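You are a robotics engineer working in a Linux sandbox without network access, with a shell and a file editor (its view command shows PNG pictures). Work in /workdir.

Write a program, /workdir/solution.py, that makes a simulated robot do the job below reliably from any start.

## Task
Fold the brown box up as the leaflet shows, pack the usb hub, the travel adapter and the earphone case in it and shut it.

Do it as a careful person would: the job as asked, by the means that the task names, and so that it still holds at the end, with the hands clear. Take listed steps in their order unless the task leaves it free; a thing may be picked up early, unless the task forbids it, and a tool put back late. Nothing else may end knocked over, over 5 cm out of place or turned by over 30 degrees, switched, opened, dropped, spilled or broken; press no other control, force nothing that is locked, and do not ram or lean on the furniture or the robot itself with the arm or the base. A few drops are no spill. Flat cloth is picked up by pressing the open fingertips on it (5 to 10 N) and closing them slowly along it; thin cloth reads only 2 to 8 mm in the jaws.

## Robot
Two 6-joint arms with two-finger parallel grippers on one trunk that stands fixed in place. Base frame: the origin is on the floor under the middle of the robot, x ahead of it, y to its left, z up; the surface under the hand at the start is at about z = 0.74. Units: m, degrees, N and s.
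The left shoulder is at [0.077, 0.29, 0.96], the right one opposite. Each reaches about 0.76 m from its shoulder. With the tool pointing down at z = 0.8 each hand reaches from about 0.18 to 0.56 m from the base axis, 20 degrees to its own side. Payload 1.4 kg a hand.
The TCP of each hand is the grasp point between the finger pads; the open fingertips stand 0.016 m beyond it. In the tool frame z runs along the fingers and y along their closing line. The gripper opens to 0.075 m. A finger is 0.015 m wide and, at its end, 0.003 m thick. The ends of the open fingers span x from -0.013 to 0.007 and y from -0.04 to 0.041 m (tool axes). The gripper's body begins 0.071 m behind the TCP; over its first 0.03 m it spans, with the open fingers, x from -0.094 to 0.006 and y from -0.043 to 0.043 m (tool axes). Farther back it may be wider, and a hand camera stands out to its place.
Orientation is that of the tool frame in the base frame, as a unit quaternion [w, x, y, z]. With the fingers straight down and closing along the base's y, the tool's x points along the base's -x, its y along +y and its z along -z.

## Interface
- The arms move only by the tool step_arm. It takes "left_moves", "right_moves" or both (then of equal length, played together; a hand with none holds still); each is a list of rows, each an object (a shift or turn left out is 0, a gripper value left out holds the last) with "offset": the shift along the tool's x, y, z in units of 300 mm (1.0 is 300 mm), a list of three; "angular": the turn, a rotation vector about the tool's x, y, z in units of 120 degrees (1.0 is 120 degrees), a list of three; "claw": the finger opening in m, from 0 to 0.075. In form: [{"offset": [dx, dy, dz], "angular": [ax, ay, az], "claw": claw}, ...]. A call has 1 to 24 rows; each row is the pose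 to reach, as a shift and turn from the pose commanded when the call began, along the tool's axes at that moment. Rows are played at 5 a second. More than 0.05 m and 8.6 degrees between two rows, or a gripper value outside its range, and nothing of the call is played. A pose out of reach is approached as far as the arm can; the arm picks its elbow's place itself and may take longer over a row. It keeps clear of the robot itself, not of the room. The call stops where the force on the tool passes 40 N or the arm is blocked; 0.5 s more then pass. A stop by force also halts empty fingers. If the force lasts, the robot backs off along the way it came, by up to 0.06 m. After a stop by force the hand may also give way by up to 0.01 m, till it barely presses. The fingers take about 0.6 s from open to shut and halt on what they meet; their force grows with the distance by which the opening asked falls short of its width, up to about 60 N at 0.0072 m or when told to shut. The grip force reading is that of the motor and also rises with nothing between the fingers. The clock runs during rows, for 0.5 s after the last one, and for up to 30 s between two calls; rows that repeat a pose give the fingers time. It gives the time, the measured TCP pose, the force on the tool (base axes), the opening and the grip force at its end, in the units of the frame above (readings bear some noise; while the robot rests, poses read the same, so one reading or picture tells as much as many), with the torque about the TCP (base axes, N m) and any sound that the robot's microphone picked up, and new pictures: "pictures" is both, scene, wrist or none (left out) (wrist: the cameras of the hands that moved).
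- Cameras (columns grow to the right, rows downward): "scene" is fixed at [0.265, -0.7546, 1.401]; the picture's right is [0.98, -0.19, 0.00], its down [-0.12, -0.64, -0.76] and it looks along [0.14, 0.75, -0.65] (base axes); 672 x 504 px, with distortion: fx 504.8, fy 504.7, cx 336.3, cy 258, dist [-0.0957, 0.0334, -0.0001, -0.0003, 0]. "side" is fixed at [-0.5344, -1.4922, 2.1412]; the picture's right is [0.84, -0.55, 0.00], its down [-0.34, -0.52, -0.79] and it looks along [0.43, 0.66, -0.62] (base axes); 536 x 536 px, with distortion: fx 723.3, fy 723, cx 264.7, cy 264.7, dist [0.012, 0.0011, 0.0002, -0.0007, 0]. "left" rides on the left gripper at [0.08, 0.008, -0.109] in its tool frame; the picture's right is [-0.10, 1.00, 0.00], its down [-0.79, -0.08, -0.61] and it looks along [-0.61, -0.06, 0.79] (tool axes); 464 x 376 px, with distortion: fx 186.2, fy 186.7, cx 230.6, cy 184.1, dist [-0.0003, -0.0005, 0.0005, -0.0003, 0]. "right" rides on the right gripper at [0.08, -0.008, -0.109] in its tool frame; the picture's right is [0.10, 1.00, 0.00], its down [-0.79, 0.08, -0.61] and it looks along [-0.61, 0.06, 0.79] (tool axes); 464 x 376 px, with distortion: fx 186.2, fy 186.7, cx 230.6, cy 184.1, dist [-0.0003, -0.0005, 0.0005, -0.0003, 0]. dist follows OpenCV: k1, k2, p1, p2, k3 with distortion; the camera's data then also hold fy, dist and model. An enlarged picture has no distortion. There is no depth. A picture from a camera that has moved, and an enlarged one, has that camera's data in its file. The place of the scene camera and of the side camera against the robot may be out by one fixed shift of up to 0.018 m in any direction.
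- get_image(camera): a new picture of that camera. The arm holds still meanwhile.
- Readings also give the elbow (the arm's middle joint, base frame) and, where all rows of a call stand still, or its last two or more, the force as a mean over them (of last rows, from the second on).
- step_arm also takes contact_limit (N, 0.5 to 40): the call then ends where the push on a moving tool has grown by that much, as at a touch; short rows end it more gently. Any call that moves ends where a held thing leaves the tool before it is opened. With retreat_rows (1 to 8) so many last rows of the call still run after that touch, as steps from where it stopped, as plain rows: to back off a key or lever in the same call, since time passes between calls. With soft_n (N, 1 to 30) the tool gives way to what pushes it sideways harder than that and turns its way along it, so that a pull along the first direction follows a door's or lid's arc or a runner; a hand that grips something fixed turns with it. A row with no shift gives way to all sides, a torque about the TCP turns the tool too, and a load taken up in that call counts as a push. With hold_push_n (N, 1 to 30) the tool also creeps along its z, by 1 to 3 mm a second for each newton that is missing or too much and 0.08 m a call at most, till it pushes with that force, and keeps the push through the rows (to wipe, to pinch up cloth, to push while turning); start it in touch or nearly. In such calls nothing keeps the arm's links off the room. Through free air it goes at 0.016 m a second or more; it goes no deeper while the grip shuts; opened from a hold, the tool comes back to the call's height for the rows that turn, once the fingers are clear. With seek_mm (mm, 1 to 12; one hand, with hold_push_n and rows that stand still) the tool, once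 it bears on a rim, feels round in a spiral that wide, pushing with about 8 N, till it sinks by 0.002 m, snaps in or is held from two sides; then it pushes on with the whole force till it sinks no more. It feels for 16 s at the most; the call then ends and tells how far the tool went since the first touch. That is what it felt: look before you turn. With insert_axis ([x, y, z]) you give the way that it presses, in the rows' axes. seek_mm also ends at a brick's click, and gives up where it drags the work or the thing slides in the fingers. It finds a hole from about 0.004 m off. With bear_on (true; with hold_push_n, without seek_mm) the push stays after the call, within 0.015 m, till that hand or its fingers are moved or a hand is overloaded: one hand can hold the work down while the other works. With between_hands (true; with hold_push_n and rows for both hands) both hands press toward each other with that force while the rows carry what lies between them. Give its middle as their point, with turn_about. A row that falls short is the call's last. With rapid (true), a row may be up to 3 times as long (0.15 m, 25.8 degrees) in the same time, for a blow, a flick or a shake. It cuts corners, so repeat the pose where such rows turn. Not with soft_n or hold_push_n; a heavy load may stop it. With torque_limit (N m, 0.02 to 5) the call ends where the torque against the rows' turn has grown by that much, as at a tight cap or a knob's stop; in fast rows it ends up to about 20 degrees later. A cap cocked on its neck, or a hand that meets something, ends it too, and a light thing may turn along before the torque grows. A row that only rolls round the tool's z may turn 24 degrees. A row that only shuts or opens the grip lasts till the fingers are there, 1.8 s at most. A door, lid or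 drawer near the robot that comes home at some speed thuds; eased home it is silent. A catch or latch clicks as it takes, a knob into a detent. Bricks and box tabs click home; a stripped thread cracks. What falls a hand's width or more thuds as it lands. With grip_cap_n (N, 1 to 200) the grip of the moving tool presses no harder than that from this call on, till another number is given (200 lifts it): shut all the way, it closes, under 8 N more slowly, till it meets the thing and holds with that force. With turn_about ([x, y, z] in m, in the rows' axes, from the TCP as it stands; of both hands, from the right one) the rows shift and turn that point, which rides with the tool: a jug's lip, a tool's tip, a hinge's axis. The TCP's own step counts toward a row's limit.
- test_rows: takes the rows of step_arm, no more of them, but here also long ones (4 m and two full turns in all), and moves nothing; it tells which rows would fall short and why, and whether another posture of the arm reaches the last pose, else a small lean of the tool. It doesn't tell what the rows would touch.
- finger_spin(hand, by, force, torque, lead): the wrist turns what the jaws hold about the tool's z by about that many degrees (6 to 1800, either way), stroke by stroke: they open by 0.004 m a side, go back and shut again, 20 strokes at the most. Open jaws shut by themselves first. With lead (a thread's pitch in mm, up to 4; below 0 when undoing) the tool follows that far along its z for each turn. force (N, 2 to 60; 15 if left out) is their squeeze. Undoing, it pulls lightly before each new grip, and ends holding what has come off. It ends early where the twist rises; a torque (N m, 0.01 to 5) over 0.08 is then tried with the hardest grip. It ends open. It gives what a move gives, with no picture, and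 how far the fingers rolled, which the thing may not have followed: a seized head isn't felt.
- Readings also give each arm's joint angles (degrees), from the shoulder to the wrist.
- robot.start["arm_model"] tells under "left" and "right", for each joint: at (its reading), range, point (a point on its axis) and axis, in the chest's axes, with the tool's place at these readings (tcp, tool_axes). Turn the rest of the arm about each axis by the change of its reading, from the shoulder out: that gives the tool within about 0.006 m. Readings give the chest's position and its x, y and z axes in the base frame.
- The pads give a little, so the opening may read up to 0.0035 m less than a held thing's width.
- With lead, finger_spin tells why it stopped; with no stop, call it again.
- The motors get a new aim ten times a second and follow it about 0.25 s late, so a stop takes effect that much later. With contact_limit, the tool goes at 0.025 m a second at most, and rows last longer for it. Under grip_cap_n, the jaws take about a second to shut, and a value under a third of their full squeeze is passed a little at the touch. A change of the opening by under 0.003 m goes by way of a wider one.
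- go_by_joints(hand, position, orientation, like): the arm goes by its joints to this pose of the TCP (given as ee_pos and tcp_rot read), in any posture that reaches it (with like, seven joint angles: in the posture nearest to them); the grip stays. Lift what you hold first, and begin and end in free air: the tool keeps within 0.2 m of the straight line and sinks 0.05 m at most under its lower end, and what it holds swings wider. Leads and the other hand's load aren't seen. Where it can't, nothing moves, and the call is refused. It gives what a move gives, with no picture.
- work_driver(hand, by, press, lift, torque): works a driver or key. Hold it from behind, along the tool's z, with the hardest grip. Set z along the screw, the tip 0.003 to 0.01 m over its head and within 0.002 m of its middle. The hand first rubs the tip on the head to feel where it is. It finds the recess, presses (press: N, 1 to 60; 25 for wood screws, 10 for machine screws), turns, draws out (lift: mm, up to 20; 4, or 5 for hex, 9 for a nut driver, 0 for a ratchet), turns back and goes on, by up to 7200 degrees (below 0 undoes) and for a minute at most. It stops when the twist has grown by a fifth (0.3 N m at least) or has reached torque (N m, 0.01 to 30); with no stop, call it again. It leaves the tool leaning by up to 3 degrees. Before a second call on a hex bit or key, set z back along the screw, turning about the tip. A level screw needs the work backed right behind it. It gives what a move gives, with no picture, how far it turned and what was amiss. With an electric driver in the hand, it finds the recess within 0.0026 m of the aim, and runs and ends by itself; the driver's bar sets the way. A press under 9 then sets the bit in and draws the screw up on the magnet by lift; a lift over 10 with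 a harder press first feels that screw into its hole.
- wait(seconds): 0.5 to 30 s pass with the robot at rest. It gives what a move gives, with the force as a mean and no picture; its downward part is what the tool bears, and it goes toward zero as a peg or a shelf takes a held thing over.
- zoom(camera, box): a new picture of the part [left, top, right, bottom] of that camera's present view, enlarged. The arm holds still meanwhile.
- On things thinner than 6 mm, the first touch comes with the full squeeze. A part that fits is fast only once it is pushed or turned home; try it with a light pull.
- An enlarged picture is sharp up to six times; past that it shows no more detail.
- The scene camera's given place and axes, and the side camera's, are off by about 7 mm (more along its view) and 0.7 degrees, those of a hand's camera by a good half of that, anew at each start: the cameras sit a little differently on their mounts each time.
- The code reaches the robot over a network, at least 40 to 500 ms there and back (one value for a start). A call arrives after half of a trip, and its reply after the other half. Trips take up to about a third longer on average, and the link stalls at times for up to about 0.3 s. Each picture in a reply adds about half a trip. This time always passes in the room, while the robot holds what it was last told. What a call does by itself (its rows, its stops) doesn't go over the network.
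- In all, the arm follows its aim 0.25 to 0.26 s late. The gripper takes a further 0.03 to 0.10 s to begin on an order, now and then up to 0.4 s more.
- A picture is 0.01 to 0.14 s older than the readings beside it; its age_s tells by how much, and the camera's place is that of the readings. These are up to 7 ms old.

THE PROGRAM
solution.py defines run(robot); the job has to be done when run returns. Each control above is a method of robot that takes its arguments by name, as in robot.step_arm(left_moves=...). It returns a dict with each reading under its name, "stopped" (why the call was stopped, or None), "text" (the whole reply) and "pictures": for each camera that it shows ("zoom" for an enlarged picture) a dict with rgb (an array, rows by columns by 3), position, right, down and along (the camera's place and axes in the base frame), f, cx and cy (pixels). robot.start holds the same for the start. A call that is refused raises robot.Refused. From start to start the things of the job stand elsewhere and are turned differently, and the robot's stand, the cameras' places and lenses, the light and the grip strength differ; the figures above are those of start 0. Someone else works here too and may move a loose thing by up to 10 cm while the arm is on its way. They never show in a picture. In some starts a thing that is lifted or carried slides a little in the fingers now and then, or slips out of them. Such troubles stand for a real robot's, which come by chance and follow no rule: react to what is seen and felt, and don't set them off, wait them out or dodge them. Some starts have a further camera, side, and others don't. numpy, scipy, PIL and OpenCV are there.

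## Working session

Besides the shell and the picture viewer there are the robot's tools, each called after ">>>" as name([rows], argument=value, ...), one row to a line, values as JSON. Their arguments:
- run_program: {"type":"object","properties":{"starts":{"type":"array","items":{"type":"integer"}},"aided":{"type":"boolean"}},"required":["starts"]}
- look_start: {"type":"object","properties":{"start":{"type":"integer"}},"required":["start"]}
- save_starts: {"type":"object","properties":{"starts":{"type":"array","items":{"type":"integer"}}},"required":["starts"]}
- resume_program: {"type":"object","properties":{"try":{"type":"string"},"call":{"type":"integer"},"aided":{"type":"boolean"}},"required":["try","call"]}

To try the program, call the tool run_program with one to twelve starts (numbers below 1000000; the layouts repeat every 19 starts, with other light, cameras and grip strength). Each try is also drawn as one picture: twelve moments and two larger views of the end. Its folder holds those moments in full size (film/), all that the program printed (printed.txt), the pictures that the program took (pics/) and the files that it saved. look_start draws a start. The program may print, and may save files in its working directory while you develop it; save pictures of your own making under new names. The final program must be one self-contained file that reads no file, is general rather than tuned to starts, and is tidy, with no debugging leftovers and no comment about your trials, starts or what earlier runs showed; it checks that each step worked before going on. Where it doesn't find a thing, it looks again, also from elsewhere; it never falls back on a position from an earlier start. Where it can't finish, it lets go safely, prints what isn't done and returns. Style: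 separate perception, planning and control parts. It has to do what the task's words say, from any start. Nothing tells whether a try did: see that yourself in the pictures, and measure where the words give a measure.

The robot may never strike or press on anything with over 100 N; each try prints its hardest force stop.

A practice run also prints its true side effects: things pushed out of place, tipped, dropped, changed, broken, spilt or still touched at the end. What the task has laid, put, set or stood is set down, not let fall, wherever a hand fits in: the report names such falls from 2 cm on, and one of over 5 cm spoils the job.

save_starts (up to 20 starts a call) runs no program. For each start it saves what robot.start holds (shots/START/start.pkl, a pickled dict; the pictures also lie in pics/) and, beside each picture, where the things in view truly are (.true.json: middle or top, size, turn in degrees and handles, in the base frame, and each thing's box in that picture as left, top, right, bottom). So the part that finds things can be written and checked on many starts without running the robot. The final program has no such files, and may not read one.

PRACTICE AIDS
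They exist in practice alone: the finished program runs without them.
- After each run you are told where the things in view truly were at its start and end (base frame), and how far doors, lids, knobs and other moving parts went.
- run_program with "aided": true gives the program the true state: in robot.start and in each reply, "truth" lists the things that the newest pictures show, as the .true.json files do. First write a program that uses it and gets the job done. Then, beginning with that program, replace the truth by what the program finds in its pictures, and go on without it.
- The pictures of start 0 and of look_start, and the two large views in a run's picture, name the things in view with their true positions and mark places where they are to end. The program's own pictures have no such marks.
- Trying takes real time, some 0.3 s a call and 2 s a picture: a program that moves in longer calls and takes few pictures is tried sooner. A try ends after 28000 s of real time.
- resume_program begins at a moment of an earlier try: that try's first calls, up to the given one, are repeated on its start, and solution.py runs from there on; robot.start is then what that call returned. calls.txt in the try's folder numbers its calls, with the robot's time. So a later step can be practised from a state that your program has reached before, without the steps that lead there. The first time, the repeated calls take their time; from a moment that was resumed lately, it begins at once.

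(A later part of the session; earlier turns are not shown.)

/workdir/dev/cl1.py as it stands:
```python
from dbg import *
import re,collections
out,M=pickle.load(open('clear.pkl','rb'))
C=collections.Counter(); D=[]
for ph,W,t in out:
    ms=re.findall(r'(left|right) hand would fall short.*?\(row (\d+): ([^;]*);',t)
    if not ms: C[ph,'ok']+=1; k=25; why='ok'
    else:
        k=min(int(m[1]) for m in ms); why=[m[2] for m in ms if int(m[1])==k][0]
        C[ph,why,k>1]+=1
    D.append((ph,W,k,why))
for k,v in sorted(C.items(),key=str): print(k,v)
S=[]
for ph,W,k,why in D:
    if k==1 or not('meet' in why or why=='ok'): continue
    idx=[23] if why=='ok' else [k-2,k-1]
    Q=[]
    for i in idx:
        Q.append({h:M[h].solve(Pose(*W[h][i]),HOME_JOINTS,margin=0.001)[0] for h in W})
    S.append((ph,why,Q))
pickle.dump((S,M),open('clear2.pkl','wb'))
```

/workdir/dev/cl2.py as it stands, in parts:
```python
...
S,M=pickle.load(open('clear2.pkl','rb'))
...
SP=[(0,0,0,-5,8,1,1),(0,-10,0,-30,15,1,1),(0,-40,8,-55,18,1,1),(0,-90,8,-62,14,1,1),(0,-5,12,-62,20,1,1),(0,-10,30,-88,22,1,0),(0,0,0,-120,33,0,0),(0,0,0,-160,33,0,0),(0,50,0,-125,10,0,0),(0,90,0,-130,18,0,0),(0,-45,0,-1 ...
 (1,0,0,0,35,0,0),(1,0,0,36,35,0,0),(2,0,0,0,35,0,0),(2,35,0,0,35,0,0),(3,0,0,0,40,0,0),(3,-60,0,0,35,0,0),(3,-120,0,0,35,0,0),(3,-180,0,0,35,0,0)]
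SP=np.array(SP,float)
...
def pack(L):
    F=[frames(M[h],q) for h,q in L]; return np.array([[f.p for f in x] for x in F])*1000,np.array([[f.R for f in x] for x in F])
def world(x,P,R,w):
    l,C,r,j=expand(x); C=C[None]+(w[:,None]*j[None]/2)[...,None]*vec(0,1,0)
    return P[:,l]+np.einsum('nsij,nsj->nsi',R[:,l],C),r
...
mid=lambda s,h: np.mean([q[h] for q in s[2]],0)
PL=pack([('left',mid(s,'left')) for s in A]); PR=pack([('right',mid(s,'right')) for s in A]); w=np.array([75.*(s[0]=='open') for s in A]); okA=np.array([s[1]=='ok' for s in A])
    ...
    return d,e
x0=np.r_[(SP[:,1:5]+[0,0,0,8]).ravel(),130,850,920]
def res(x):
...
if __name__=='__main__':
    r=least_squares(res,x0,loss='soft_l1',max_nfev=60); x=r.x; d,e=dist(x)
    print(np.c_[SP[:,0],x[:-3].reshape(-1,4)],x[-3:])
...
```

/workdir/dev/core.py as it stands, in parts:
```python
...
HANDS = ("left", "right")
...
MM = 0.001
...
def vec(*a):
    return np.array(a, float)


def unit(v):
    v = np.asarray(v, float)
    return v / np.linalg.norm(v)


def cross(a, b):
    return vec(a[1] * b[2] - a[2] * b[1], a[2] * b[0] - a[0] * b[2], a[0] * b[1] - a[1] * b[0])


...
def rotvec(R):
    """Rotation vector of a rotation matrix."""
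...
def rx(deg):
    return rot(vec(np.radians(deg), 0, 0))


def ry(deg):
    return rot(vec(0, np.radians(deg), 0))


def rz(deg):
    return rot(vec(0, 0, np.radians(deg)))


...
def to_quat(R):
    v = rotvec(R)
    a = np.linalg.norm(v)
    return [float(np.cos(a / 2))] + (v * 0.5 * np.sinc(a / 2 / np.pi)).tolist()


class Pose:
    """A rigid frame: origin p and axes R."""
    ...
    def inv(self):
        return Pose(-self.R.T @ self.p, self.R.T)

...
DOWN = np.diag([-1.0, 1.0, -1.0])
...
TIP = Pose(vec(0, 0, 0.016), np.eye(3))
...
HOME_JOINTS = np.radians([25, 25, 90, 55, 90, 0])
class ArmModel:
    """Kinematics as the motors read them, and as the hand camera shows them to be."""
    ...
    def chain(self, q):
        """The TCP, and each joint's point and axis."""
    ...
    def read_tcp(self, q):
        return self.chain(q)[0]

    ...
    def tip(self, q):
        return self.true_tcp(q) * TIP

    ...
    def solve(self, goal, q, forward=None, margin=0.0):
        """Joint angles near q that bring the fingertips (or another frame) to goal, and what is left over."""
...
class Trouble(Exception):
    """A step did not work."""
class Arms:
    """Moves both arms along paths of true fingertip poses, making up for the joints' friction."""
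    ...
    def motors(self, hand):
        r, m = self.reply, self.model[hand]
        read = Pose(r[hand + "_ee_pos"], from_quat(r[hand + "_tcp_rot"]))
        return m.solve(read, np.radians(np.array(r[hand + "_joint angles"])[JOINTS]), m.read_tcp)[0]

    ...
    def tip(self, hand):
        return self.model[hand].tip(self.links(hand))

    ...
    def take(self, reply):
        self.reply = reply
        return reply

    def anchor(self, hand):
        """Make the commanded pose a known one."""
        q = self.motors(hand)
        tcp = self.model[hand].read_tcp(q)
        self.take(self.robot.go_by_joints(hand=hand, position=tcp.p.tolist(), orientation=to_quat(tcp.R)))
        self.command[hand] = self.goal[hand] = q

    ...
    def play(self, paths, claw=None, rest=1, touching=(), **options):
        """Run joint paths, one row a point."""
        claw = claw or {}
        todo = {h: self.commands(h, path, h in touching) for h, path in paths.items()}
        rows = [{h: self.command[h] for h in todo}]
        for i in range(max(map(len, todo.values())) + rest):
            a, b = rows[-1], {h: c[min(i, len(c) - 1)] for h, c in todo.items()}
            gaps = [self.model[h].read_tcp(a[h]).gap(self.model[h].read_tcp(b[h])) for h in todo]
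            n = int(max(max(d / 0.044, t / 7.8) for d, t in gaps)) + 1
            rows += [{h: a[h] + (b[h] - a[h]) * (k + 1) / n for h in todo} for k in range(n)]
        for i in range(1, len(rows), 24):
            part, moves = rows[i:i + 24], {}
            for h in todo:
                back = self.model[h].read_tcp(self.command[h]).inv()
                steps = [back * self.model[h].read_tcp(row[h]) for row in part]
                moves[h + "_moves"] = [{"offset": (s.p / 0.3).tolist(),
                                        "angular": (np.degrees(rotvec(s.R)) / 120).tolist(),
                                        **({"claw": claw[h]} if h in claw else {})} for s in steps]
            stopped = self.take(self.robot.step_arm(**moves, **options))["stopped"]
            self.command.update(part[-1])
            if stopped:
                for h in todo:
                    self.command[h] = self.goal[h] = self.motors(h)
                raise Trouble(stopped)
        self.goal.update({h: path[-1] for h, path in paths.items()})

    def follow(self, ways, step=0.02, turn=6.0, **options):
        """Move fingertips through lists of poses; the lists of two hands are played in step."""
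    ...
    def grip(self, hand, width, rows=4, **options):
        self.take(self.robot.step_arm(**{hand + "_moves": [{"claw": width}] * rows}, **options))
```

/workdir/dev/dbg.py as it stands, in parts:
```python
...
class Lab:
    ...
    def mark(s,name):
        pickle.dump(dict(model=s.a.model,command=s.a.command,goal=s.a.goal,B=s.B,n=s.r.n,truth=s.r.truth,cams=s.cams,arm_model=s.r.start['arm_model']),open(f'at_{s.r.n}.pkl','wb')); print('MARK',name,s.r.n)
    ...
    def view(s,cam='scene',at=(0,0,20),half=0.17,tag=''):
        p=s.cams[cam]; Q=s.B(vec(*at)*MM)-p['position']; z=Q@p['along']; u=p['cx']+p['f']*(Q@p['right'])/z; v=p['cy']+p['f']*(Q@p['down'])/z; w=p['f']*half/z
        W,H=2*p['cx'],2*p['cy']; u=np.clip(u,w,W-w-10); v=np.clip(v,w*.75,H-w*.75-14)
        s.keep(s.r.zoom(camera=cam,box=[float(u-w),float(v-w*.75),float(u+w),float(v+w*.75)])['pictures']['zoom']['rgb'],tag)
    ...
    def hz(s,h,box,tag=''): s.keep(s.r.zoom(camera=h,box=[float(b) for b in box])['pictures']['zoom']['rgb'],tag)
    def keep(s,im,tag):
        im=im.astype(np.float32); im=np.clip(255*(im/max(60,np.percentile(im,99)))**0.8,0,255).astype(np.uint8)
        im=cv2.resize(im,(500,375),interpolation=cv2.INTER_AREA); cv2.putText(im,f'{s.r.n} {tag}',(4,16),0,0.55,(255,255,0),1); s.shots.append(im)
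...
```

```bash
cd /workdir/dev; cat > t.py <<'E'
from cl2 import *
import re
out,_=pickle.load(open('clear.pkl','rb'))
x=SP[:,1:5].ravel()
def sph(h,pose,w):
    q,e=M[h].solve(Pose(*pose),HOME_JOINTS,margin=0.001); c,r=world(x,*pack([(h,q)]),np.array([w])); return c[0],r
def dd(a,b): return (np.linalg.norm(a[0][:,None]-b[0][None],axis=-1)-a[1][:,None]-a[1][None]).min()
n=0
home={'left':(vec(.33,.25,.88),DOWN),'right':(vec(.33,-.25,.88),DOWN)}
for ph,W,t in out:
    if ph!='closed': continue
    ms=re.findall(r'(left|right) hand would fall short.*?\(row (\d+): ([^;]*);',t)
    if any('other' not in m[2] for m in ms): continue
    I=range(0,24,3)
    l=[sph('left',W['left'][i],0) for i in I]; r=[sph('right',W['right'][i],0) for i in I]
    print(np.array([dd(a,b) for a,b in zip(l,r)]).astype(int),'l-home',np.array([dd(a,sph('right',home['right'],0)) for a in l[::2]]).astype(int),'r-home',np.array([dd(a,sph('left',home['left'],0)) for a in r[::2]]).astype(int),[m[:2] for m in ms],t[20:70] if ms else '')
    n+=1
    if n>45: break
E
python3 t.py
```

```text
[162 127  93  62  34   2 -21 -20] l-home [275 234 195 156] r-home [330 296 263 231] [('left', '21')]  short: row 21 (row 21: the arm would meet the oth
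[128  94  61  33  15 -16 -35 -44] l-home [178 138 100  61] r-home [346 315 284 248] [] 
[154 121  88  59  37  19   0 -19] l-home [339 306 273 240] r-home [253 219 185 153] [] 
[156 123  92  65  46  24   6 -14] l-home [192 152 113  75] r-home [351 320 290 261] [] 
[153 118  87  62  37  18   0  -7] l-home [355 313 273 236] r-home [180 142 106  70] [] 
[216 187 161 133 102  74  47  25] l-home [260 226 192 158] r-home [344 311 278 247] [] 
[179 146 116  88  66  42  25  -3] l-home [419 388 357 327] r-home [178 144 110  77] [('right', '23')] l short: row 23 (row 23: the arm would meet the ot
[159 128 100  76  47  24   4   0] l-home [323 287 252 217] r-home [240 208 175 143] [] 
[138 109  87  68  47  30  22  14] l-home [322 279 238 199] r-home [188 154 120  89] [] 
[196 162 127  94  63  34   5 -25] l-home [299 258 219 181] r-home [328 293 258 224] [] 
[137 107  79  46  15 -12  -9 -15] l-home [200 170 140 106] r-home [378 345 312 280] [] 
[196 172 140 109  80  57  40  24] l-home [350 319 285 251] r-home [237 199 161 124] [('right', '23')] l short: row 23 (row 23: the arm would meet the ot
[148 115  84  57  37  27  37  42] l-home [263 230 190 151] r-home [302 267 234 201] [] 
[168 134 101  71  45  22  -1 -18] l-home [300 266 233 201] r-home [283 248 214 180] [] 
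[154 119  86  54  28   5 -17 -30] l-home [299 268 234 199] r-home [307 273 240 209] [] 
[173 138 103  70  39  14  -2 -24] l-home [302 267 227 188] r-home [293 256 219 182] [] 
[194 165 138 116  91  66  50  40] l-home [428 397 365 332] r-home [170 133  96  59] [] 
[142 107  74  43  11 -12 -20 -37] l-home [244 209 173 137] r-home [289 251 214 177] [('right', '17')] l short: row 17 (row 17: the arm would meet the ot
[155 120  86  52  19   0 -11 -35] l-home [352 318 283 250] r-home [210 176 141 106] [('left', '20')]  short: row 20 (row 20: the arm would meet the oth
[207 182 160 142 121  97  71  49] l-home [234 197 161 127] r-home [326 294 262 229] [] 
[178 146 114  86  59  33   5 -18] l-home [248 209 172 136] r-home [316 278 240 203] [('left', '20')]  short: row 20 (row 20: the arm would meet the oth
[216 180 144 109  74  41  10  -9] l-home [242 208 176 144] r-home [376 341 306 271] [] 
[193 161 129  98  70  38  12 -11] l-home [348 305 262 221] r-home [230 197 166 135] [] 
[147 111  78  49  20  -1 -25 -47] l-home [254 213 172 133] r-home [278 242 207 171] [] 
[ 92  56  21  -7 -30 -43 -41 -55] l-home [158 123  91  60] r-home [348 313 278 243] [('left', '11')]  short: row 11 (row 11: the arm would meet the oth
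[143 114  79  45  14  -5 -15 -25] l-home [242 200 160 120] r-home [317 284 252 221] [] 
[168 135 104  75  55  35  15  -7] l-home [218 182 147 111] r-home [391 359 329 294] [] 
[223 188 151 114  77  41   5 -25] l-home [369 333 298 263] r-home [235 203 172 144] [] 
[175 139 104  69  34   6  -5 -22] l-home [337 303 269 235] r-home [320 285 250 215] [] 
[189 158 124  90  58  27  -2 -27] l-home [329 293 257 221] r-home [264 231 197 163] [('left', '20')]  short: row 20 (row 20: the arm would meet the oth
[142 110  78  48  23  11   4 -27] l-home [265 226 189 153] r-home [287 252 217 182] [('left', '17'), ('right', '18')]  short: row 17, 18, 19 (row 17: the arm would meet
[127  96  62  25  -8 -32 -54 -43] l-home [241 201 163 126] r-home [273 240 208 177] [('left', '14')]  short: row 14 (row 14: the arm would meet the oth
[135 107  76  43  13  -3 -23 -31] l-home [255 222 189 157] r-home [300 268 238 204] [('left', '20')]  short: row 20 (row 20: the arm would meet the oth
[154 119  84  50  16  -1  -2 -19] l-home [400 366 332 299] r-home [215 181 146 113] [('left', '20')]  short: row 20 (row 20: the arm would meet the oth
[162 127  92  58  27   0 -22 -28] l-home [304 269 235 201] r-home [267 231 197 162] [] 
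[193 157 121  86  51  17 -11 -36] l-home [218 184 152 121] r-home [395 354 314 274] [] 
[176 140 104  68  33   0 -23 -37] l-home [205 172 140 111] r-home [394 359 323 289] [] 
[136 102  68  37  14 -14 -25 -33] l-home [216 182 149 117] r-home [363 328 293 259] [] 
[156 124  94  68  36  11 -16 -10] l-home [350 315 282 248] r-home [231 199 168 139] [] 
[192 155 120  87  59  37   7 -24] l-home [238 206 174 145] r-home [340 306 273 241] [] 
[122  86  51  17  -5  -6 -32 -41] l-home [374 339 304 270] r-home [196 162 129  98] [('right', '20')] l short: row 20 (row 20: the arm would meet the ot
[169 135 102  71  44  27  -6 -31] l-home [249 216 184 154] r-home [342 303 263 225] [('left', '20')]  short: row 20 (row 20: the arm would meet the oth
[143 113  85  60  28   0  -8 -21] l-home [358 324 290 256] r-home [182 148 114  83] [] 
[ 95  61  28   3   1 -23 -31 -34] l-home [286 251 215 180] r-home [210 175 140 107] [] 
[126  90  54  18  -8 -15 -35 -30] l-home [266 233 198 163] r-home [356 323 291 259] [] 
[195 163 132 104  78  45  13 -13] l-home [348 313 278 244] r-home [231 195 159 124] [] 
```

```bash
cd /workdir/dev; cp clear.pkl clear_a.pkl; cat > exp.py <<'E'
from dbg import *
import time,re
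def run(robot):
    a=Arms(robot); rng=np.random.default_rng(2); out=[]
    for h in HANDS: a.anchor(h)
    home={'left':Pose(vec(.33,.30,.88),DOWN),'right':Pose(vec(.33,-.25,.88),DOWN)}
    a.follow(home,claw={'left':0,'right':0})
    for h in HANDS: a.anchor(h)
    def ori(h):
        s=1 if h=='left' else -1
        return ry(rng.normal(0,14))@rx(-s*rng.uniform(-5,55))@rz(s*rng.uniform(-150,90))@DOWN
    def ok(h,p):
        m=a.model[h]; q,e=m.solve(p,HOME_JOINTS,margin=0.06); return q if e<1e-3 else None
    def rows(h,ps):
        back=a.model[h].read_tcp(a.command[h]).inv(); S=[back*(p*TIP.inv()) for p in ps]
        return [{"offset":(s.p/0.3).tolist(),"angular":(np.degrees(rotvec(s.R))/120).tolist()} for s in S]
    for phase,N in (('closed',60),('open',25)):
      if phase=='open': a.grip('left',0.075)
      n=0
      while n<N:
        pr=Pose(vec(rng.uniform(.3,.42),rng.uniform(-.1,.0),rng.uniform(.84,.87)),ori('right'))
        if ok('right',pr) is None: continue
        t=pr*TIP.inv()
        try: a.take(robot.go_by_joints(hand='right',position=t.p.tolist(),orientation=to_quat(t.R),like=np.insert(np.degrees(ok('right',pr)),2,0).tolist()))
        except robot.Refused: continue
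        n+=1; k=0; now=a.model['right'].tip(a.motors('right'))
        while k<14:
            R=ori('left'); c=pr.p+vec(rng.normal(0,.06),0,rng.normal(0,.035)); g=0.19+0.08*(R[1,2]-pr.R[1,2])
            W=[Pose(c+vec(0,g+0.03-0.008*i,0),R) for i in range(24)]
            if ok('left',W[0]) is None or ok('left',W[12]) is None: continue
            k+=1
            r=robot.test_rows(left_moves=rows('left',W))
            out.append((phase,{'left':[(p.p,p.R) for p in W],'right':[(now.p,now.R)]*24},r['text']))
    old,_=pickle.load(open('/workdir/dev/clear_a.pkl','rb'))
    pickle.dump((out+[o for o in old if o[0]=='body'],a.model),open('/workdir/dev/clear.pkl','wb'))
E
```

```text
(no output)
```

>>> run_program(starts=[0])

```text
start 0: the program ran to its end; ended at 290 s after 1281 calls; force stops 0; side effects: none; picture: runs/017_start0/film.png
truly, at the start (base frame, m): brown box middle [0.357, -0.037, 0.741], turned 174.0 degrees; usb hub middle [0.577, 0.141, 0.749], turned -31.0 degrees; brown box inside top [0.357, -0.039, 0.743], turned 174.0 degrees; travel adapter middle [0.551, -0.027, 0.754], turned 99.0 degrees; earphone case middle [0.551, -0.166, 0.752], turned 84.0 degrees; brown box right front ear middle [0.262, 0.085, 0.741], turned to -0.0 degrees (shut 90.0, open 0.0); brown box back wall middle [0.346, -0.149, 0.741], turned to -0.0 degrees (shut 90.0, open 0.0); brown box inner wall middle [0.374, 0.131, 0.741], turned to -0.0 degrees (shut 90.0, open 0.0); brown box wall top middle [0.371, 0.103, 0.741], turned to -0.0 degrees (shut 90.0, open 0.0); brown box right back ear middle [0.239, -0.138, 0.741], turned to 0.0 degrees (shut 90.0, open 0.0); brown box front wall middle [0.368, 0.074, 0.741], turned to -0.0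 degrees (shut 90.0, open 0.0); brown box lid middle [0.335, -0.256, 0.741], turned to 0.0 degrees (shut 90.0, open 0.0); brown box right lid wing middle [0.238, -0.249, 0.741], turned to 0.0 degrees (shut 90.0, open 0.0); brown box right side middle [0.25, -0.027, 0.741], turned to -0.0 degrees (shut 90.0, open 0.0); brown box left back ear middle [0.452, -0.159, 0.741], turned to 0.0 degrees (shut 90.0, open 0.0); brown box left lid wing middle [0.431, -0.269, 0.741], turned to 0.0 degrees (shut 90.0, open 0.0)
truly, at the end (base frame, m): brown box middle [0.357, -0.037, 0.741], turned 174.0 degrees; usb hub middle [0.577, 0.141, 0.749], turned -31.0 degrees; brown box inside top [0.357, -0.039, 0.743], turned 174.0 degrees; travel adapter middle [0.551, -0.027, 0.754], turned 99.0 degrees; earphone case middle [0.551, -0.166, 0.752], turned 84.0 degrees; brown box left side middle [0.464, -0.048, 0.741], turned to -0.0 degrees (shut 90.0, open 0.0); brown box back wall middle [0.346, -0.149, 0.741], turned to -0.0 degrees (shut 90.0, open 0.0); brown box left back ear middle [0.452, -0.159, 0.741], turned to 0.0 degrees (shut 90.0, open 0.0); brown box right side middle [0.25, -0.027, 0.741], turned to -0.0 degrees (shut 90.0, open 0.0); brown box front wall middle [0.368, 0.074, 0.741], turned to -0.0 degrees (shut 90.0, open 0.0); brown box right back ear middle [0.239, -0.138, 0.741], turned to 0.0 degrees (shut 90.0, open 0.0); brown box left front ear middle [0.475, 0.064, 0.741], turned to -0.0 degrees (shut 90.0, open 0.0); brown box lid middle [0.335, -0.256, 0.741], turned to 0.0 degrees (shut 90.0, open 0.0); brown box left lid wing middle [0.431, -0.269, 0.741], turned to 0.0 degrees (shut 90.0, open 0.0); brown box wall top middle [0.371, 0.103, 0.741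], turned to -0.0 degrees (shut 90.0, open 0.0); brown box inner wall middle [0.374, 0.131, 0.741], turned to -0.0 degrees (shut 90.0, open 0.0)
truly, parts that move: brown box right front ear turns from 90 (shut) to 0 (open) degrees: -0 at the start, -0 to -0 on the way, -0 at the end; brown box back wall turns from 90 (shut) to 0 (open) degrees: -0 at the start, -0 to -0 on the way, -0 at the end; brown box inner wall turns from 90 (shut) to 0 (open) degrees: -0 at the start, -0 to -0 on the way, -0 at the end; brown box wall top turns from 90 (shut) to 0 (open) degrees: -0 at the start, -0 to -0 on the way, -0 at the end; brown box right back ear turns from 90 (shut) to 0 (open) degrees: 0 at the start, 0 to 0 on the way, 0 at the end; brown box front wall turns from 90 (shut) to 0 (open) degrees: -0 at the start, -0 to -0 on the way, -0 at the end; brown box lid turns from 90 (shut) to 0 (open) degrees: 0 at the start, 0 to 0 on the way, 0 at the end; brown box right lid wing turns from 90 (shut) to 0 (open) degrees: 0 at the start, 0 to 0 on the way, 0 at the end
```

```bash
cd /workdir/dev; python3 cl1.py; cat > t.py <<'E'
from cl2 import *
x=x0.copy(); x[:-3]=SP[:,1:5].ravel()
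a,r=world(x[:-3],*PL,w); b,_=world(x[:-3],*PR,w*0)
D=(np.linalg.norm(a[:,:,None]-b[:,None],axis=-1)-r[:,None]-r[None]); d=D.reshape(len(a),-1).min(1); am=D.reshape(len(a),-1).argmin(1); n=len(r)
print(np.percentile(d[~okA],[0,1,5,25,50,75,95,99,100]),np.sort(d[okA])[:40])
ids=np.r_[np.arange(len(SP)),np.where(SP[:,5]>0)[0]]
for k in range(len(SP)):
    m=((ids[am//n]==k)|(ids[am%n]==k))&~okA
    if m.any(): print(k,SP[k],m.sum(),np.percentile(d[m],[0,25,50,75,100]))
E
python3 t.py
```

```text
('body', "the arm would meet the robot's body", True) 278
('body', 'joint 3 at its end (1 is at the shoulder)', True) 3
('body', 'joint 4 at its end (1 is at the shoulder)', True) 1
('body', 'joint 6 at its end (1 is at the shoulder)', True) 6
('body', 'ok') 62
('closed', "the arm can't take that pose from this posture", True) 9
('closed', "the arm would meet the robot's body", False) 4
('closed', 'joint 4 at its end (1 is at the shoulder)', True) 15
('closed', 'joint 4, 6 at its end (1 is at the shoulder)', True) 1
('closed', 'joint 6 at its end (1 is at the shoulder)', True) 22
('closed', 'ok') 313
('closed', 'the arm would meet the other arm', False) 1
('closed', 'the arm would meet the other arm', True) 475
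('open', "the arm can't take that pose from this posture", True) 4
('open', "the arm would meet the robot's body", False) 4
('open', "the arm would meet the robot's body", True) 1
('open', 'joint 4 at its end (1 is at the shoulder)', True) 8
('open', 'joint 6 at its end (1 is at the shoulder)', True) 6
('open', 'ok') 110
('open', 'the arm would meet the other arm', True) 217
[-41.8 -39.6 -34.  -23.2 -13.3   0.3  20.1  33.   41.3] [-41.9 -41.  -40.9 -40.3 -39.5 -39.1 -38.4 -38.2 -38.  -37.8 -37.  -37.  -36.6 -35.9 -35.7 -35.6 -35.6 -35.4 -35.2 -35.1 -35.  -34.9 -34.5 -34.4 -34.2 -34.2 -34.  -34.  -33.7 -33.1 -33.  -33.  -32.8
 -32.7 -32.5 -32.4 -32.2 -32.  -31.9 -31.9]
0 [ 0.  0.  0. -5.  8.  1.  1.] 13 [-9.6 -7.6  0.1  6.6 25.1]
1 [  0. -10.   0. -30.  15.   1.   1.] 43 [-31.4 -23.5 -14.8 -10.2  18.4]
2 [  0. -40.   8. -55.  18.   1.   1.] 119 [-40.9 -25.9 -18.3  -7.9  34.7]
3 [  0. -90.   8. -62.  14.   1.   1.] 317 [-41.8 -23.  -14.   -2.   41.3]
4 [  0.  -5.  12. -62.  20.   1.   1.] 65 [-36.1 -24.7 -17.   -7.3  27.6]
5 [  0. -10.  30. -88.  22.   1.   0.] 138 [-36.7 -22.7 -12.8   0.9  41.3]
6 [   0.    0.    0. -120.   33.    0.    0.] 70 [-40.9 -30.8 -24.7 -18.    4.2]
7 [   0.    0.    0. -160.   33.    0.    0.] 21 [-41.2 -29.6 -24.1 -13.3  19.7]
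8 [   0.   50.    0. -125.   10.    0.    0.] 5 [-22.6 -21.6 -20.8 -12.5   7.8]
9 [   0.   90.    0. -130.   18.    0.    0.] 106 [-41.4 -23.  -15.   -6.7  21.9]
10 [   0.  -45.    0. -100.   20.    0.    0.] 6 [-22.6 -21.6 -17.9  -7.8  -2.8]
11 [ 1.  0.  0.  0. 35.  0.  0.] 73 [-41.4 -28.  -18.1 -12.5  32.2]
12 [ 1.  0.  0. 36. 35.  0.  0.] 102 [-41.8 -28.3 -20.7  -9.6  28.4]
13 [ 2.  0.  0.  0. 35.  0.  0.] 96 [-24.3  -4.2   9.4  19.6  37. ]
14 [ 2. 35.  0.  0. 35.  0.  0.] 115 [-41.2 -10.6  -0.9   9.5  27.6]
15 [ 3.  0.  0.  0. 40.  0.  0.] 21 [-8.2  0.8  3.8 26.4 37. ]
16 [  3. -60.   0.   0.  35.   0.   0.] 5 [-5.1 -3.6 -3.5 -0.9  8.8]
17 [   3. -120.    0.    0.   35.    0.    0.] 2 [ 3.8 11.  18.3 25.5 32.7]
```

```bash
cd /workdir/dev; sed -i 's/x0=np.r_\[(SP\[:,1:5\]+\[0,0,0,8\]).ravel(),130,850,920\]/x0=np.r_[(SP[:,1:5]).ravel(),130,800,880]/; s/max_nfev=60/max_nfev=40/' cl2.py; time python3 cl2.py
```

```text
[[   0.    46.1  -35.5    9.4  -11.5]
 [   0.   -13.     1.   -24.8   -2.2]
 [   0.   -46.1   53.3  -58.1  -10.8]
 [   0.  -115.6   53.2  -68.4  -15.4]
 [   0.    26.3   26.5  -62.7  -12.6]
 [   0.   -13.6   75.   -91.2  -15.4]
 [   0.   -12.4   -0.8 -104.7   18.4]
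 [   0.    -7.5   -4.5 -163.1   12.9]
 [   0.    75.3    4.9 -140.    -5. ]
 [   0.   116.4   -0.6 -125.9   -7.4]
 [   0.   -65.4   -4.1 -129.6   26.4]
 [   1.    -7.8  -13.1    6.6   23.9]
 [   1.    13.5   19.8    4.5   22.2]
 [   2.   -29.5  -23.1   12.8   24.9]
 [   2.    -0.5    2.6    2.    47.2]
 [   3.    -5.1    1.    -6.4   59.5]
 [   3.   -41.8    0.7   27.7   53.4]
 [   3.  -120.6   -1.8    0.5   33. ]
 [   3.  -180.    -0.    -0.    35. ]] [184.8 827.5 862.4]
[-23.7 -17.2 -10.9  -3.6   0.5   4.9  14.1  23.8  35.4] [-15.  -14.  -11.6 -10.5 -10.4 -10.4 -10.2 -10.1]
[-22.6 -16.7  -8.1  -2.3  -0.1   3.7  10.1  18.7  24.8] [-8.5 -6.6 -4.8 -4.8 -3.9 -3.8 -3.8 -2.9]
real	1m23.636s
user	1m17.724s
sys	0m9.444s
```

```bash
cd /workdir/dev; cat > t.py <<'E'
from cl2 import *
import collections
def line(h,q):
    tcp,p,a=M[h].chain(q); K=[p[2],p[3],p[4],p[5],tcp(vec(0,0,-.07)),tcp.p]
    P=np.concatenate([K[i]+(K[i+1]-K[i])*np.linspace(0,1,n,endpoint=False)[:,None] for i,n in enumerate((20,8,6,8,8))]); return P*1000,np.repeat(range(5),(20,8,6,8,8))
G=collections.defaultdict(list);H=collections.defaultdict(list)
for s in A:
    (a,i),(b,_)=line('left',mid(s,'left')),line('right',mid(s,'right'))
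    D=np.linalg.norm(a[:,None]-b[None],axis=-1); k=np.unravel_index(D.argmin(),D.shape)
    (H if s[1]=='ok' else G)[tuple(sorted((int(i[k[0]]),int(i[k[1]]))))].append(D.min())
for k in sorted(set(G)|set(H)): print(k,len(G[k]),np.percentile(G[k],[0,10,25,50,75,90,100]) if G[k] else '',' ok:',np.sort(H[k])[:6])
E
python3 t.py
```

```text
(0, 1) 1 [75.1 75.1 75.1 75.1 75.1 75.1 75.1]  ok: [ 88.   88.8 106.1]
(0, 2) 8 [ 87.8  94.1  97.8  99.4 106.8 108.3 110.8]  ok: [109.9 125.9 146.1 150.2]
(1, 2) 71 [ 85.4  91.   94.8  99.2 105.3 108.1 118.9]  ok: [114.5 133.2]
(1, 3) 1 [127.7 127.7 127.7 127.7 127.7 127.7 127.7]  ok: []
(2, 2) 109 [ 79.6  84.   88.8  94.7 102.6 108.3 127.2]  ok: []
(2, 3) 40 [ 77.2  84.1  91.1 111.6 124.3 132.  148.9]  ok: [ 87.6 139. ]
(2, 4) 31 [ 67.2  70.1  79.1  86.9 123.7 136.7 158.6]  ok: [ 55.7  69.6 104.3 108.6 116.3 151.2]
(3, 4) 32 [ 30.2  48.   53.6  80.6 107.1 120.3 144.6]  ok: [ 3.6  6.2 10.4 18.7 19.7 21.5]
(4, 4) 399 [  4.2  23.5  38.6  58.   78.8  96.3 157.2]  ok: [1.3 2.1 3.  3.6 3.8 4.6]
```

```bash
cd /workdir/dev; cat > t.py <<'E'
from cl2 import *
x=x0.copy(); x[:-3]=SP[:,1:5].ravel()
a,r=world(x[:-3],*PL,w); b,_=world(x[:-3],*PR,w*0)
D=(np.linalg.norm(a[:,:,None]-b[:,None],axis=-1)-r[:,None]-r[None])
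ids=np.r_[np.arange(len(SP)),np.where(SP[:,5]>0)[0]]
T=np.array([[D[okA][:,ids==i][:,:,ids==j].min() for j in range(len(SP))] for i in range(len(SP))]); print(np.minimum(T,T.T).astype(int))
E
python3 t.py
```

```text
[[ -4 -18 -19 -14 -26 -24 -21 -24  11  15  -8  -5 -10  18  20  34  80 126 154]
 [-18 -27 -23 -21 -29 -27 -38  -6   0  -4 -22  -4 -19  16  17  32  73 124 157]
 [-19 -23 -27 -29 -30 -33 -40 -35 -21 -15 -18  -9 -31   9   4  35  71 104 126]
 [-14 -21 -29 -17 -26 -24 -36 -41 -17 -25 -19 -34 -40 -15  -8   7  41  66  97]
 [-26 -29 -30 -26 -34 -38 -35 -13 -23 -18 -20 -25 -39  -6   9  37  64  97 142]
 [-24 -27 -33 -24 -38 -37 -18 -20 -29 -17 -26 -29 -29  -7 -17  38  72  99 120]
 [-21 -38 -40 -36 -35 -18 -11 -10 -17 -41 -22  -9 -28  -8 -15  26  61  82 121]
 [-24  -6 -35 -41 -13 -20 -10  12 -21 -37  -7   4 -15  -1  -7  33  60  83 107]
 [ 11   0 -21 -17 -23 -29 -17 -21  -5  -2 -11 -18 -20   0   2  18  47  61  95]
 [ 15  -4 -15 -25 -18 -17 -41 -37  -2 -29 -30 -29 -35 -21  -9  -2   7  23  49]
 [ -8 -22 -18 -19 -20 -26 -22  -7 -11 -30  -5  15 -12  26  24  58  76  96 118]
 [ -5  -4  -9 -34 -25 -29  -9   4 -18 -29  15  21   3  15  -6  51  63  82  92]
 [-10 -19 -31 -40 -39 -29 -28 -15 -20 -35 -12   3  27   9   3  45  48  60  83]
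 [ 18  16   9 -15  -6  -7  -8  -1   0 -21  26  15   9  17  -5  25  19  31  54]
 [ 20  17   4  -8   9 -17 -15  -7   2  -9  24  -6   3  -5   2  -4   3  11  23]
 [ 34  32  35   7  37  38  26  33  18  -2  58  51  45  25  -4  51  41  29  35]
 [ 80  73  71  41  64  72  61  60  47   7  76  63  48  19   3  41  93  75  81]
 [126 124 104  66  97  99  82  83  61  23  96  82  60  31  11  29  75 123 131]
 [154 157 126  97 142 120 121 107  95  49 118  92  83  54  23  35  81 131 186]]
```

```bash
cd /workdir/dev; cat > geo.py <<'E'
from core import *
import pickle
SP=np.array([(0,0,0,-5,7,1,1),(0,-10,0,-28,13,1,1),(0,-35,6,-50,14,1,1),(0,-65,8,-60,12,1,1),(0,-92,8,-63,10,1,1),(0,-5,10,-62,17,1,1),(0,-10,30,-88,20,1,0),(0,0,0,-120,32,0,0),(0,0,0,-160,32,0,0),(0,55,0,-125,8,0,0),(0,90,0,-130,17,0,0),(0,-45,0,-100,20,0,0),
 (1,0,0,0,33,0,0),(1,0,0,36,33,0,0),(2,0,0,0,45,0,0),(2,35,0,0,35,0,0),(3,0,0,0,45,0,0),(3,-60,0,0,35,0,0),(3,-120,0,0,35,0,0)],float)
_m=SP[:,5]>0
REAL=(np.r_[SP[:,0],SP[_m,0]].astype(int),np.r_[SP[:,1:4],SP[_m,1:4]*[1,-1,1]],np.r_[SP[:,4],SP[_m,4]],np.r_[SP[:,6],-SP[_m,6]])
*FIT,BODY=pickle.load(open('/workdir/dev/spheres.pkl','rb'))
def frames(m,q):
    tcp,p,a=m.chain(q); u=unit(p[3]-p[2])
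    return [tcp*TIP,Pose(p[5],np.c_[a[4],cross(a[5],a[4]),a[5]]),Pose(p[4],np.c_[a[4],a[3],cross(a[4],a[3])]),Pose(p[3],np.c_[u,a[3],cross(u,a[3])])]
def balls(F,w,S):
    l,C,r,j=S; C=C+np.outer(j*w*500,vec(0,1,0))
    return np.array([F[k].p*1000+F[k].R@c for k,c in zip(l,C)]),r
def clearance(M,q,w):
    """real gap, fitted gap, body gap left, right (mm)"""
    F={h:frames(M[h],q[h]) for h in HANDS}; o=[]
    for S in (REAL,FIT):
        (a,r),(b,_)=[balls(F[h],w[h],S) for h in HANDS]
        o.append((np.linalg.norm(a[:,None]-b[None],axis=-1)-r[:,None]-r[None]).min())
    for c in (a,b):
        dx=c[:,0]-BODY[0]; dz=np.maximum(BODY[1]-c[:,2],c[:,2]-BODY[2])
        o.append((np.where((dx>0)&(dz>0),np.hypot(dx,dz),np.maximum(dx,dz))-r).min())
    return np.array(o)
_s=pickle.load(open('/workdir/shots/0/start.pkl','rb'))
M0={h:ArmModel(_s['arm_model'][h],vec(0,0,.96)) for h in HANDS}
def check(B,l,r,wl=0,wr=0):
    q={};s=''
    for h,p in zip(HANDS,(l,r)):
        q[h],e=M0[h].solve(B*Pose(vec(*p[:3])*MM,p[3]),HOME_JOINTS,margin=0.05)
        s+=f"{h[0]} {np.degrees(q[h]).astype(int)}{' MISS %.0f'%(e*1000) if e>1e-3 else ''} "
    return s+str(clearance(M0,q,{'left':wl,'right':wr}).astype(int))
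E
python3 - <<'E'
import sys; sys.path.insert(0,'/workdir/dev')
from geo import *
B=Pose(vec(.357,-.037,.74),rz(-6))
for ll in (0,20,30):
  for yr in (0,90,135):
    print(ll,yr,check(B,(-95,20,0,rx(-ll)@ry(-6)@rz(-90)@DOWN),(30,0,0,rx(25 if yr else 40)@rz(yr)@DOWN),.075,0))
E
python3 - <<'E'
s=open('/workdir/dev/core.py').read()
s=s.replace("""            stopped = self.take(self.robot.step_arm(**moves, **options))["stopped"]
            self.command.update(part[-1])
            if stopped:
                for h in todo:
                    self.command[h] = self.goal[h] = self.motors(h)
                raise Trouble(stopped)
""","""            reply = self.take(self.robot.step_arm(**moves, **options))
            self.command.update(part[-1])
            if reply["stopped"] or "out of reach" in reply["text"]:
                for h in todo:
                    self.anchor(h)
                raise Trouble(reply["stopped"] or "a pose is out of reach")
""")
open('/workdir/dev/core.py','w').write(s)
E
```

```text
0 0 l [ 62  41 102  32  95 -33] r [ 21  44 111   2  55  33] [ 7 36 20 85]
0 90 l [ 62  41 102  32  95 -33] r [ 34  38 107  16  71 -46] [ 29  12  20 140]
0 135 l [ 62  41 102  32  95 -33] r [ 36  34 117  10  71 -89] [ -3 -14  20 100]
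20 0 l [ 56  30 123   7  82 -37] r [ 21  44 111   2  55  33] [13 51  8 85]
20 90 l [ 56  30 123   7  82 -37] r [ 34  38 107  16  71 -46] [ 21  23   8 140]
20 135 l [ 56  30 123   7  82 -37] r [ 36  34 117  10  71 -89] [ -2   9   8 100]
30 0 l [ 52  27 132  -6  74 -37] r [ 21  44 111   2  55  33] [30 60  1 85]
30 90 l [ 52  27 132  -6  74 -37] r [ 34  38 107  16  71 -46] [ 29  33   1 140]
30 135 l [ 52  27 132  -6  74 -37] r [ 36  34 117  10  71 -89] [  2  19   1 100]
```

```bash
cd /workdir/dev; python3 - <<'E'
from geo import *
B=Pose(vec(.357,-.037,.74),rz(-6))
for ll in (20,30):
  for yr in (0,90,135):
    print(ll,yr,check(B,(95,20,0,rx(-ll)@ry(6)@rz(-90)@DOWN),(-20,0,0,rx(25 if yr else 40)@rz(yr)@DOWN),.075,0))
E
cat > exp.py <<'E'
from dbg import *
@guarded
def run(robot,keep):
    L=Lab(robot,0); keep.append(L); a=L.a
    RH=rx(25)@rz(90)@DOWN
    RS=rx(-30)@ry(8)@rz(-90)@DOWN
    P=L.P
    def F(x,y,z): return P(x,y,z,RS)*Pose(vec(0.006,-0.0375,0),np.eye(3)).inv()*Pose(vec(0,0.075,0)*0,np.eye(3)) if False else P(x,y,z,RS)*Pose(vec(-0.006,-0.0375,0),np.eye(3))
    print(RS)
    def say(t): L.hz('left',(220,130,340,220),t); L.say(t)
    a.follow({'right':P(-20,-40,90,RH),'left':F(142,70,90)},claw={'left':0.075,'right':0}); L.say()
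    a.follow({'right':P(-20,10,12,RH),'left':F(142,20,12)}); L.say()
    a.follow({'right':P(-20,10,-35,RH),'left':F(142,20,-4)},step=0.006); say('down'); L.view()
    L.mark('down')
    a.follow({'left':F(105,20,-4)},step=0.006,touching=('left',)); say('push')
    for z in (3,10,18,26):
        a.follow({'left':F(103,20,z)},step=0.004,touching=('left',)); say(str(z))
    L.view()
    L.mark('end')
E
```

```text
20 0 l [ 36  68  49  57  69 -59] r [ 25  38 125  -7  56  38] [  0  19 193  35]
20 90 l [ 36  68  49  57  69 -59] r [ 39  32 118   9  72 -41] [ 14  14 193  90]
20 135 l [ 36  68  49  57  69 -59] r [ 42  29 127   4  73 -83] [ 30  42 193  50]
30 0 l [ 33  62  62  46  60 -61] r [ 25  38 125  -7  56  38] [ 15  40 195  35]
30 90 l [ 33  62  62  46  60 -61] r [ 39  32 118   9  72 -41] [ 20  23 195  90]
30 135 l [ 33  62  62  46  60 -61] r [ 42  29 127   4  73 -83] [ 30  42 195  50]
```

>>> run_program(starts=[0], aided=true)

```text
start 0: the program ran to its end; ended at 14 s after 9 calls; force stops 0; side effects: kit box is still touched; kit box left side is still touched; picture: runs/018_start0/film.png
truly, at the start (base frame, m): brown box middle [0.357, -0.037, 0.741], turned 174.0 degrees; usb hub middle [0.577, 0.141, 0.749], turned -31.0 degrees; brown box inside top [0.357, -0.039, 0.743], turned 174.0 degrees; travel adapter middle [0.551, -0.027, 0.754], turned 99.0 degrees; earphone case middle [0.551, -0.166, 0.752], turned 84.0 degrees; brown box right front ear middle [0.262, 0.085, 0.741], turned to -0.0 degrees (shut 90.0, open 0.0); brown box back wall middle [0.346, -0.149, 0.741], turned to -0.0 degrees (shut 90.0, open 0.0); brown box inner wall middle [0.374, 0.131, 0.741], turned to -0.0 degrees (shut 90.0, open 0.0); brown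 box wall top middle [0.371, 0.103, 0.741], turned to -0.0 degrees (shut 90.0, open 0.0); brown box right back ear middle [0.239, -0.138, 0.741], turned to 0.0 degrees (shut 90.0, open 0.0); brown box front wall middle [0.368, 0.074, 0.741], turned to -0.0 degrees (shut 90.0, open 0.0); brown box lid middle [0.335, -0.256, 0.741], turned to 0.0 degrees (shut 90.0, open 0.0); brown box right lid wing middle [0.238, -0.249, 0.741], turned to 0.0 degrees (shut 90.0, open 0.0); brown box right side middle [0.25, -0.027, 0.741], turned to -0.0 degrees (shut 90.0, open 0.0); brown box left back ear middle [0.452, -0.159, 0.741], turned to 0.0 degrees (shut 90.0, open 0.0); brown box left lid wing middle [0.431, -0.269, 0.741], turned to 0.0 degrees (shut 90.0, open 0.0)
truly, at the end (base frame, m): brown box middle [0.357, -0.037, 0.741], turned 174.0 degrees; usb hub middle [0.577, 0.141, 0.749], turned -31.0 degrees; brown box inside top [0.357, -0.039, 0.743], turned 174.0 degrees; travel adapter middle [0.551, -0.027, 0.754], turned 99.0 degrees; earphone case middle [0.551, -0.166, 0.752], turned 84.0 degrees; brown box left side middle [0.464, -0.048, 0.741], turned to 0.0 degrees (shut 90.0, open 0.0); brown box right side middle [0.251, -0.026, 0.741], turned to 0.1 degrees (shut 90.0, open 0.0); brown box left front ear middle [0.475, 0.064, 0.742], turned to -0.0 degrees (shut 90.0, open 0.0); brown box front wall middle [0.368, 0.075, 0.741], turned to 0.0 degrees (shut 90.0, open 0.0); brown box back wall middle [0.346, -0.149, 0.741], turned to 0.1 degrees (shut 90.0, open 0.0); brown box left back ear middle [0.452, -0.159, 0.741], turned to 0.0 degrees (shut 90.0, open 0.0); brown box right back ear middle [0.239, -0.138, 0.741], turned to 0.1 degrees (shut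 90.0, open 0.0); brown box right front ear middle [0.262, 0.086, 0.742], turned to 0.0 degrees (shut 90.0, open 0.0); brown box wall top middle [0.371, 0.103, 0.742], turned to -0.0 degrees (shut 90.0, open 0.0); brown box inner wall middle [0.374, 0.132, 0.742], turned to -0.0 degrees (shut 90.0, open 0.0); brown box lid middle [0.335, -0.255, 0.742], turned to -0.1 degrees (shut 90.0, open 0.0)
truly, parts that move: brown box right front ear turns from 90 (shut) to 0 (open) degrees: -0 at the start, -0 to -0 on the way, 0 at the end; brown box back wall turns from 90 (shut) to 0 (open) degrees: -0 at the start, -0 to 0.1 on the way, 0.1 at the end; brown box inner wall turns from 90 (shut) to 0 (open) degrees: -0 at the start, -0 to -0 on the way, -0 at the end; brown box wall top turns from 90 (shut) to 0 (open) degrees: -0 at the start, -0 to -0 on the way, -0 at the end; brown box right back ear turns from 90 (shut) to 0 (open) degrees: 0 at the start, 0 to 0.1 on the way, 0.1 at the end; brown box front wall turns from 90 (shut) to 0 (open) degrees: -0 at the start, -0 to -0 on the way, 0 at the end; brown box lid turns from 90 (shut) to 0 (open) degrees: 0 at the start, -0.1 to 0 on the way, -0.1 at the end; brown box right lid wing turns from 90 (shut) to 0 (open) degrees: 0 at the start, 0 to 0 on the way, 0 at the end
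[[-0.   1.  -0.1]
 [ 0.9 -0.1 -0.5]
 [-0.5 -0.1 -0.9]]
[3] : l [104.6  67.5  99.1] e[-0.3  0.1  1.6] F[-4  1  0] w75.0 r [-21.9 -42.6  88.8] e[-1.9 -2.6 -1.2] F[0 0 1] w0.0 box [0.357, -0.037, 0.741] -6 tilt 0 
[4] : l [103.2  16.   20.8] e[-1.6 -1.4  1.2] F[-2  3  1] w75.0 r [-21.4  11.4  12.3] e[-1.4  1.4  0.3] F[-2  0  1] w0.0 box [0.357, -0.037, 0.741] -6 tilt 0 
[6] down: l [105.1  18.4   7. ] e[0.3 1.  3.5] F[-2  1  3] w75.0 r [-24.9   8.   -1.7] e[-4.9 -2.  33.3] F[-5 -9 32] w0.0 box [0.357, -0.037, 0.741] -6 tilt 0 
MARK down 7
  MSG 8 left hand out of reach, approached as far as the arm can: row 7 (row 7: the arm would meet the other arm; short by 0.005 m and 0.0 degrees)
Traceback (most recent call last):
  File "/workdir/dev/dbg.py", line 64, in run
    try: f(robot,box)
         ~^^^^^^^^^^^
  File "/workdir/dev/exp.py", line 15, in run
    a.follow({'left':F(105,20,-4)},step=0.006,touching=('left',)); say('push')
    ~~~~~~~~^^^^^^^^^^^^^^^^^^^^^^^^^^^^^^^^^^^^^^^^^^^^^^^^^^^^^
  File "/workdir/dev/core.py", line 282, in follow
    self.play({h: p[1:] for h, p in paths.items()}, **options)
    ~~~~~~~~~^^^^^^^^^^^^^^^^^^^^^^^^^^^^^^^^^^^^^^^^^^^^^^^^^
  File "/workdir/dev/core.py", line 264, in play
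    raise Trouble(reply["stopped"] or "a pose is out of reach")
core.Trouble: a pose is out of reach
```

View /workdir/pics/last.png

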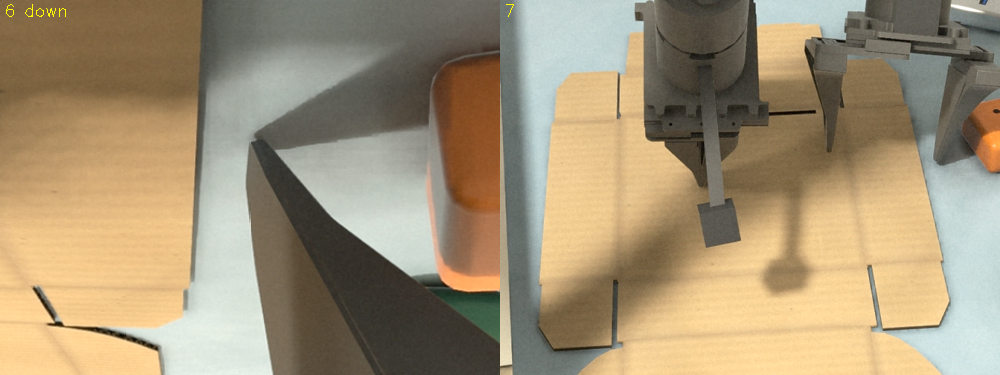

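```bash
cd /workdir/dev; sed -i 's/P(-20,/P(-55,/g; s/RH=rx(25)@rz(90)/RH=rx(28)@rz(110)/; s/10,-35,RH/10,-22,RH/' exp.py; python3 - <<'E'
from geo import *
B=Pose(vec(.357,-.037,.74),rz(-6))
print(check(B,(65,20,0,rx(-30)@ry(8)@rz(-90)@DOWN),(-55,10,-20,rx(28)@rz(110)@DOWN),.075,0))
E
```

```text
l [ 34  57  71  42  59 -61] r [ 46  32 129  -4  73 -54] [ 31  34 167  50]
```

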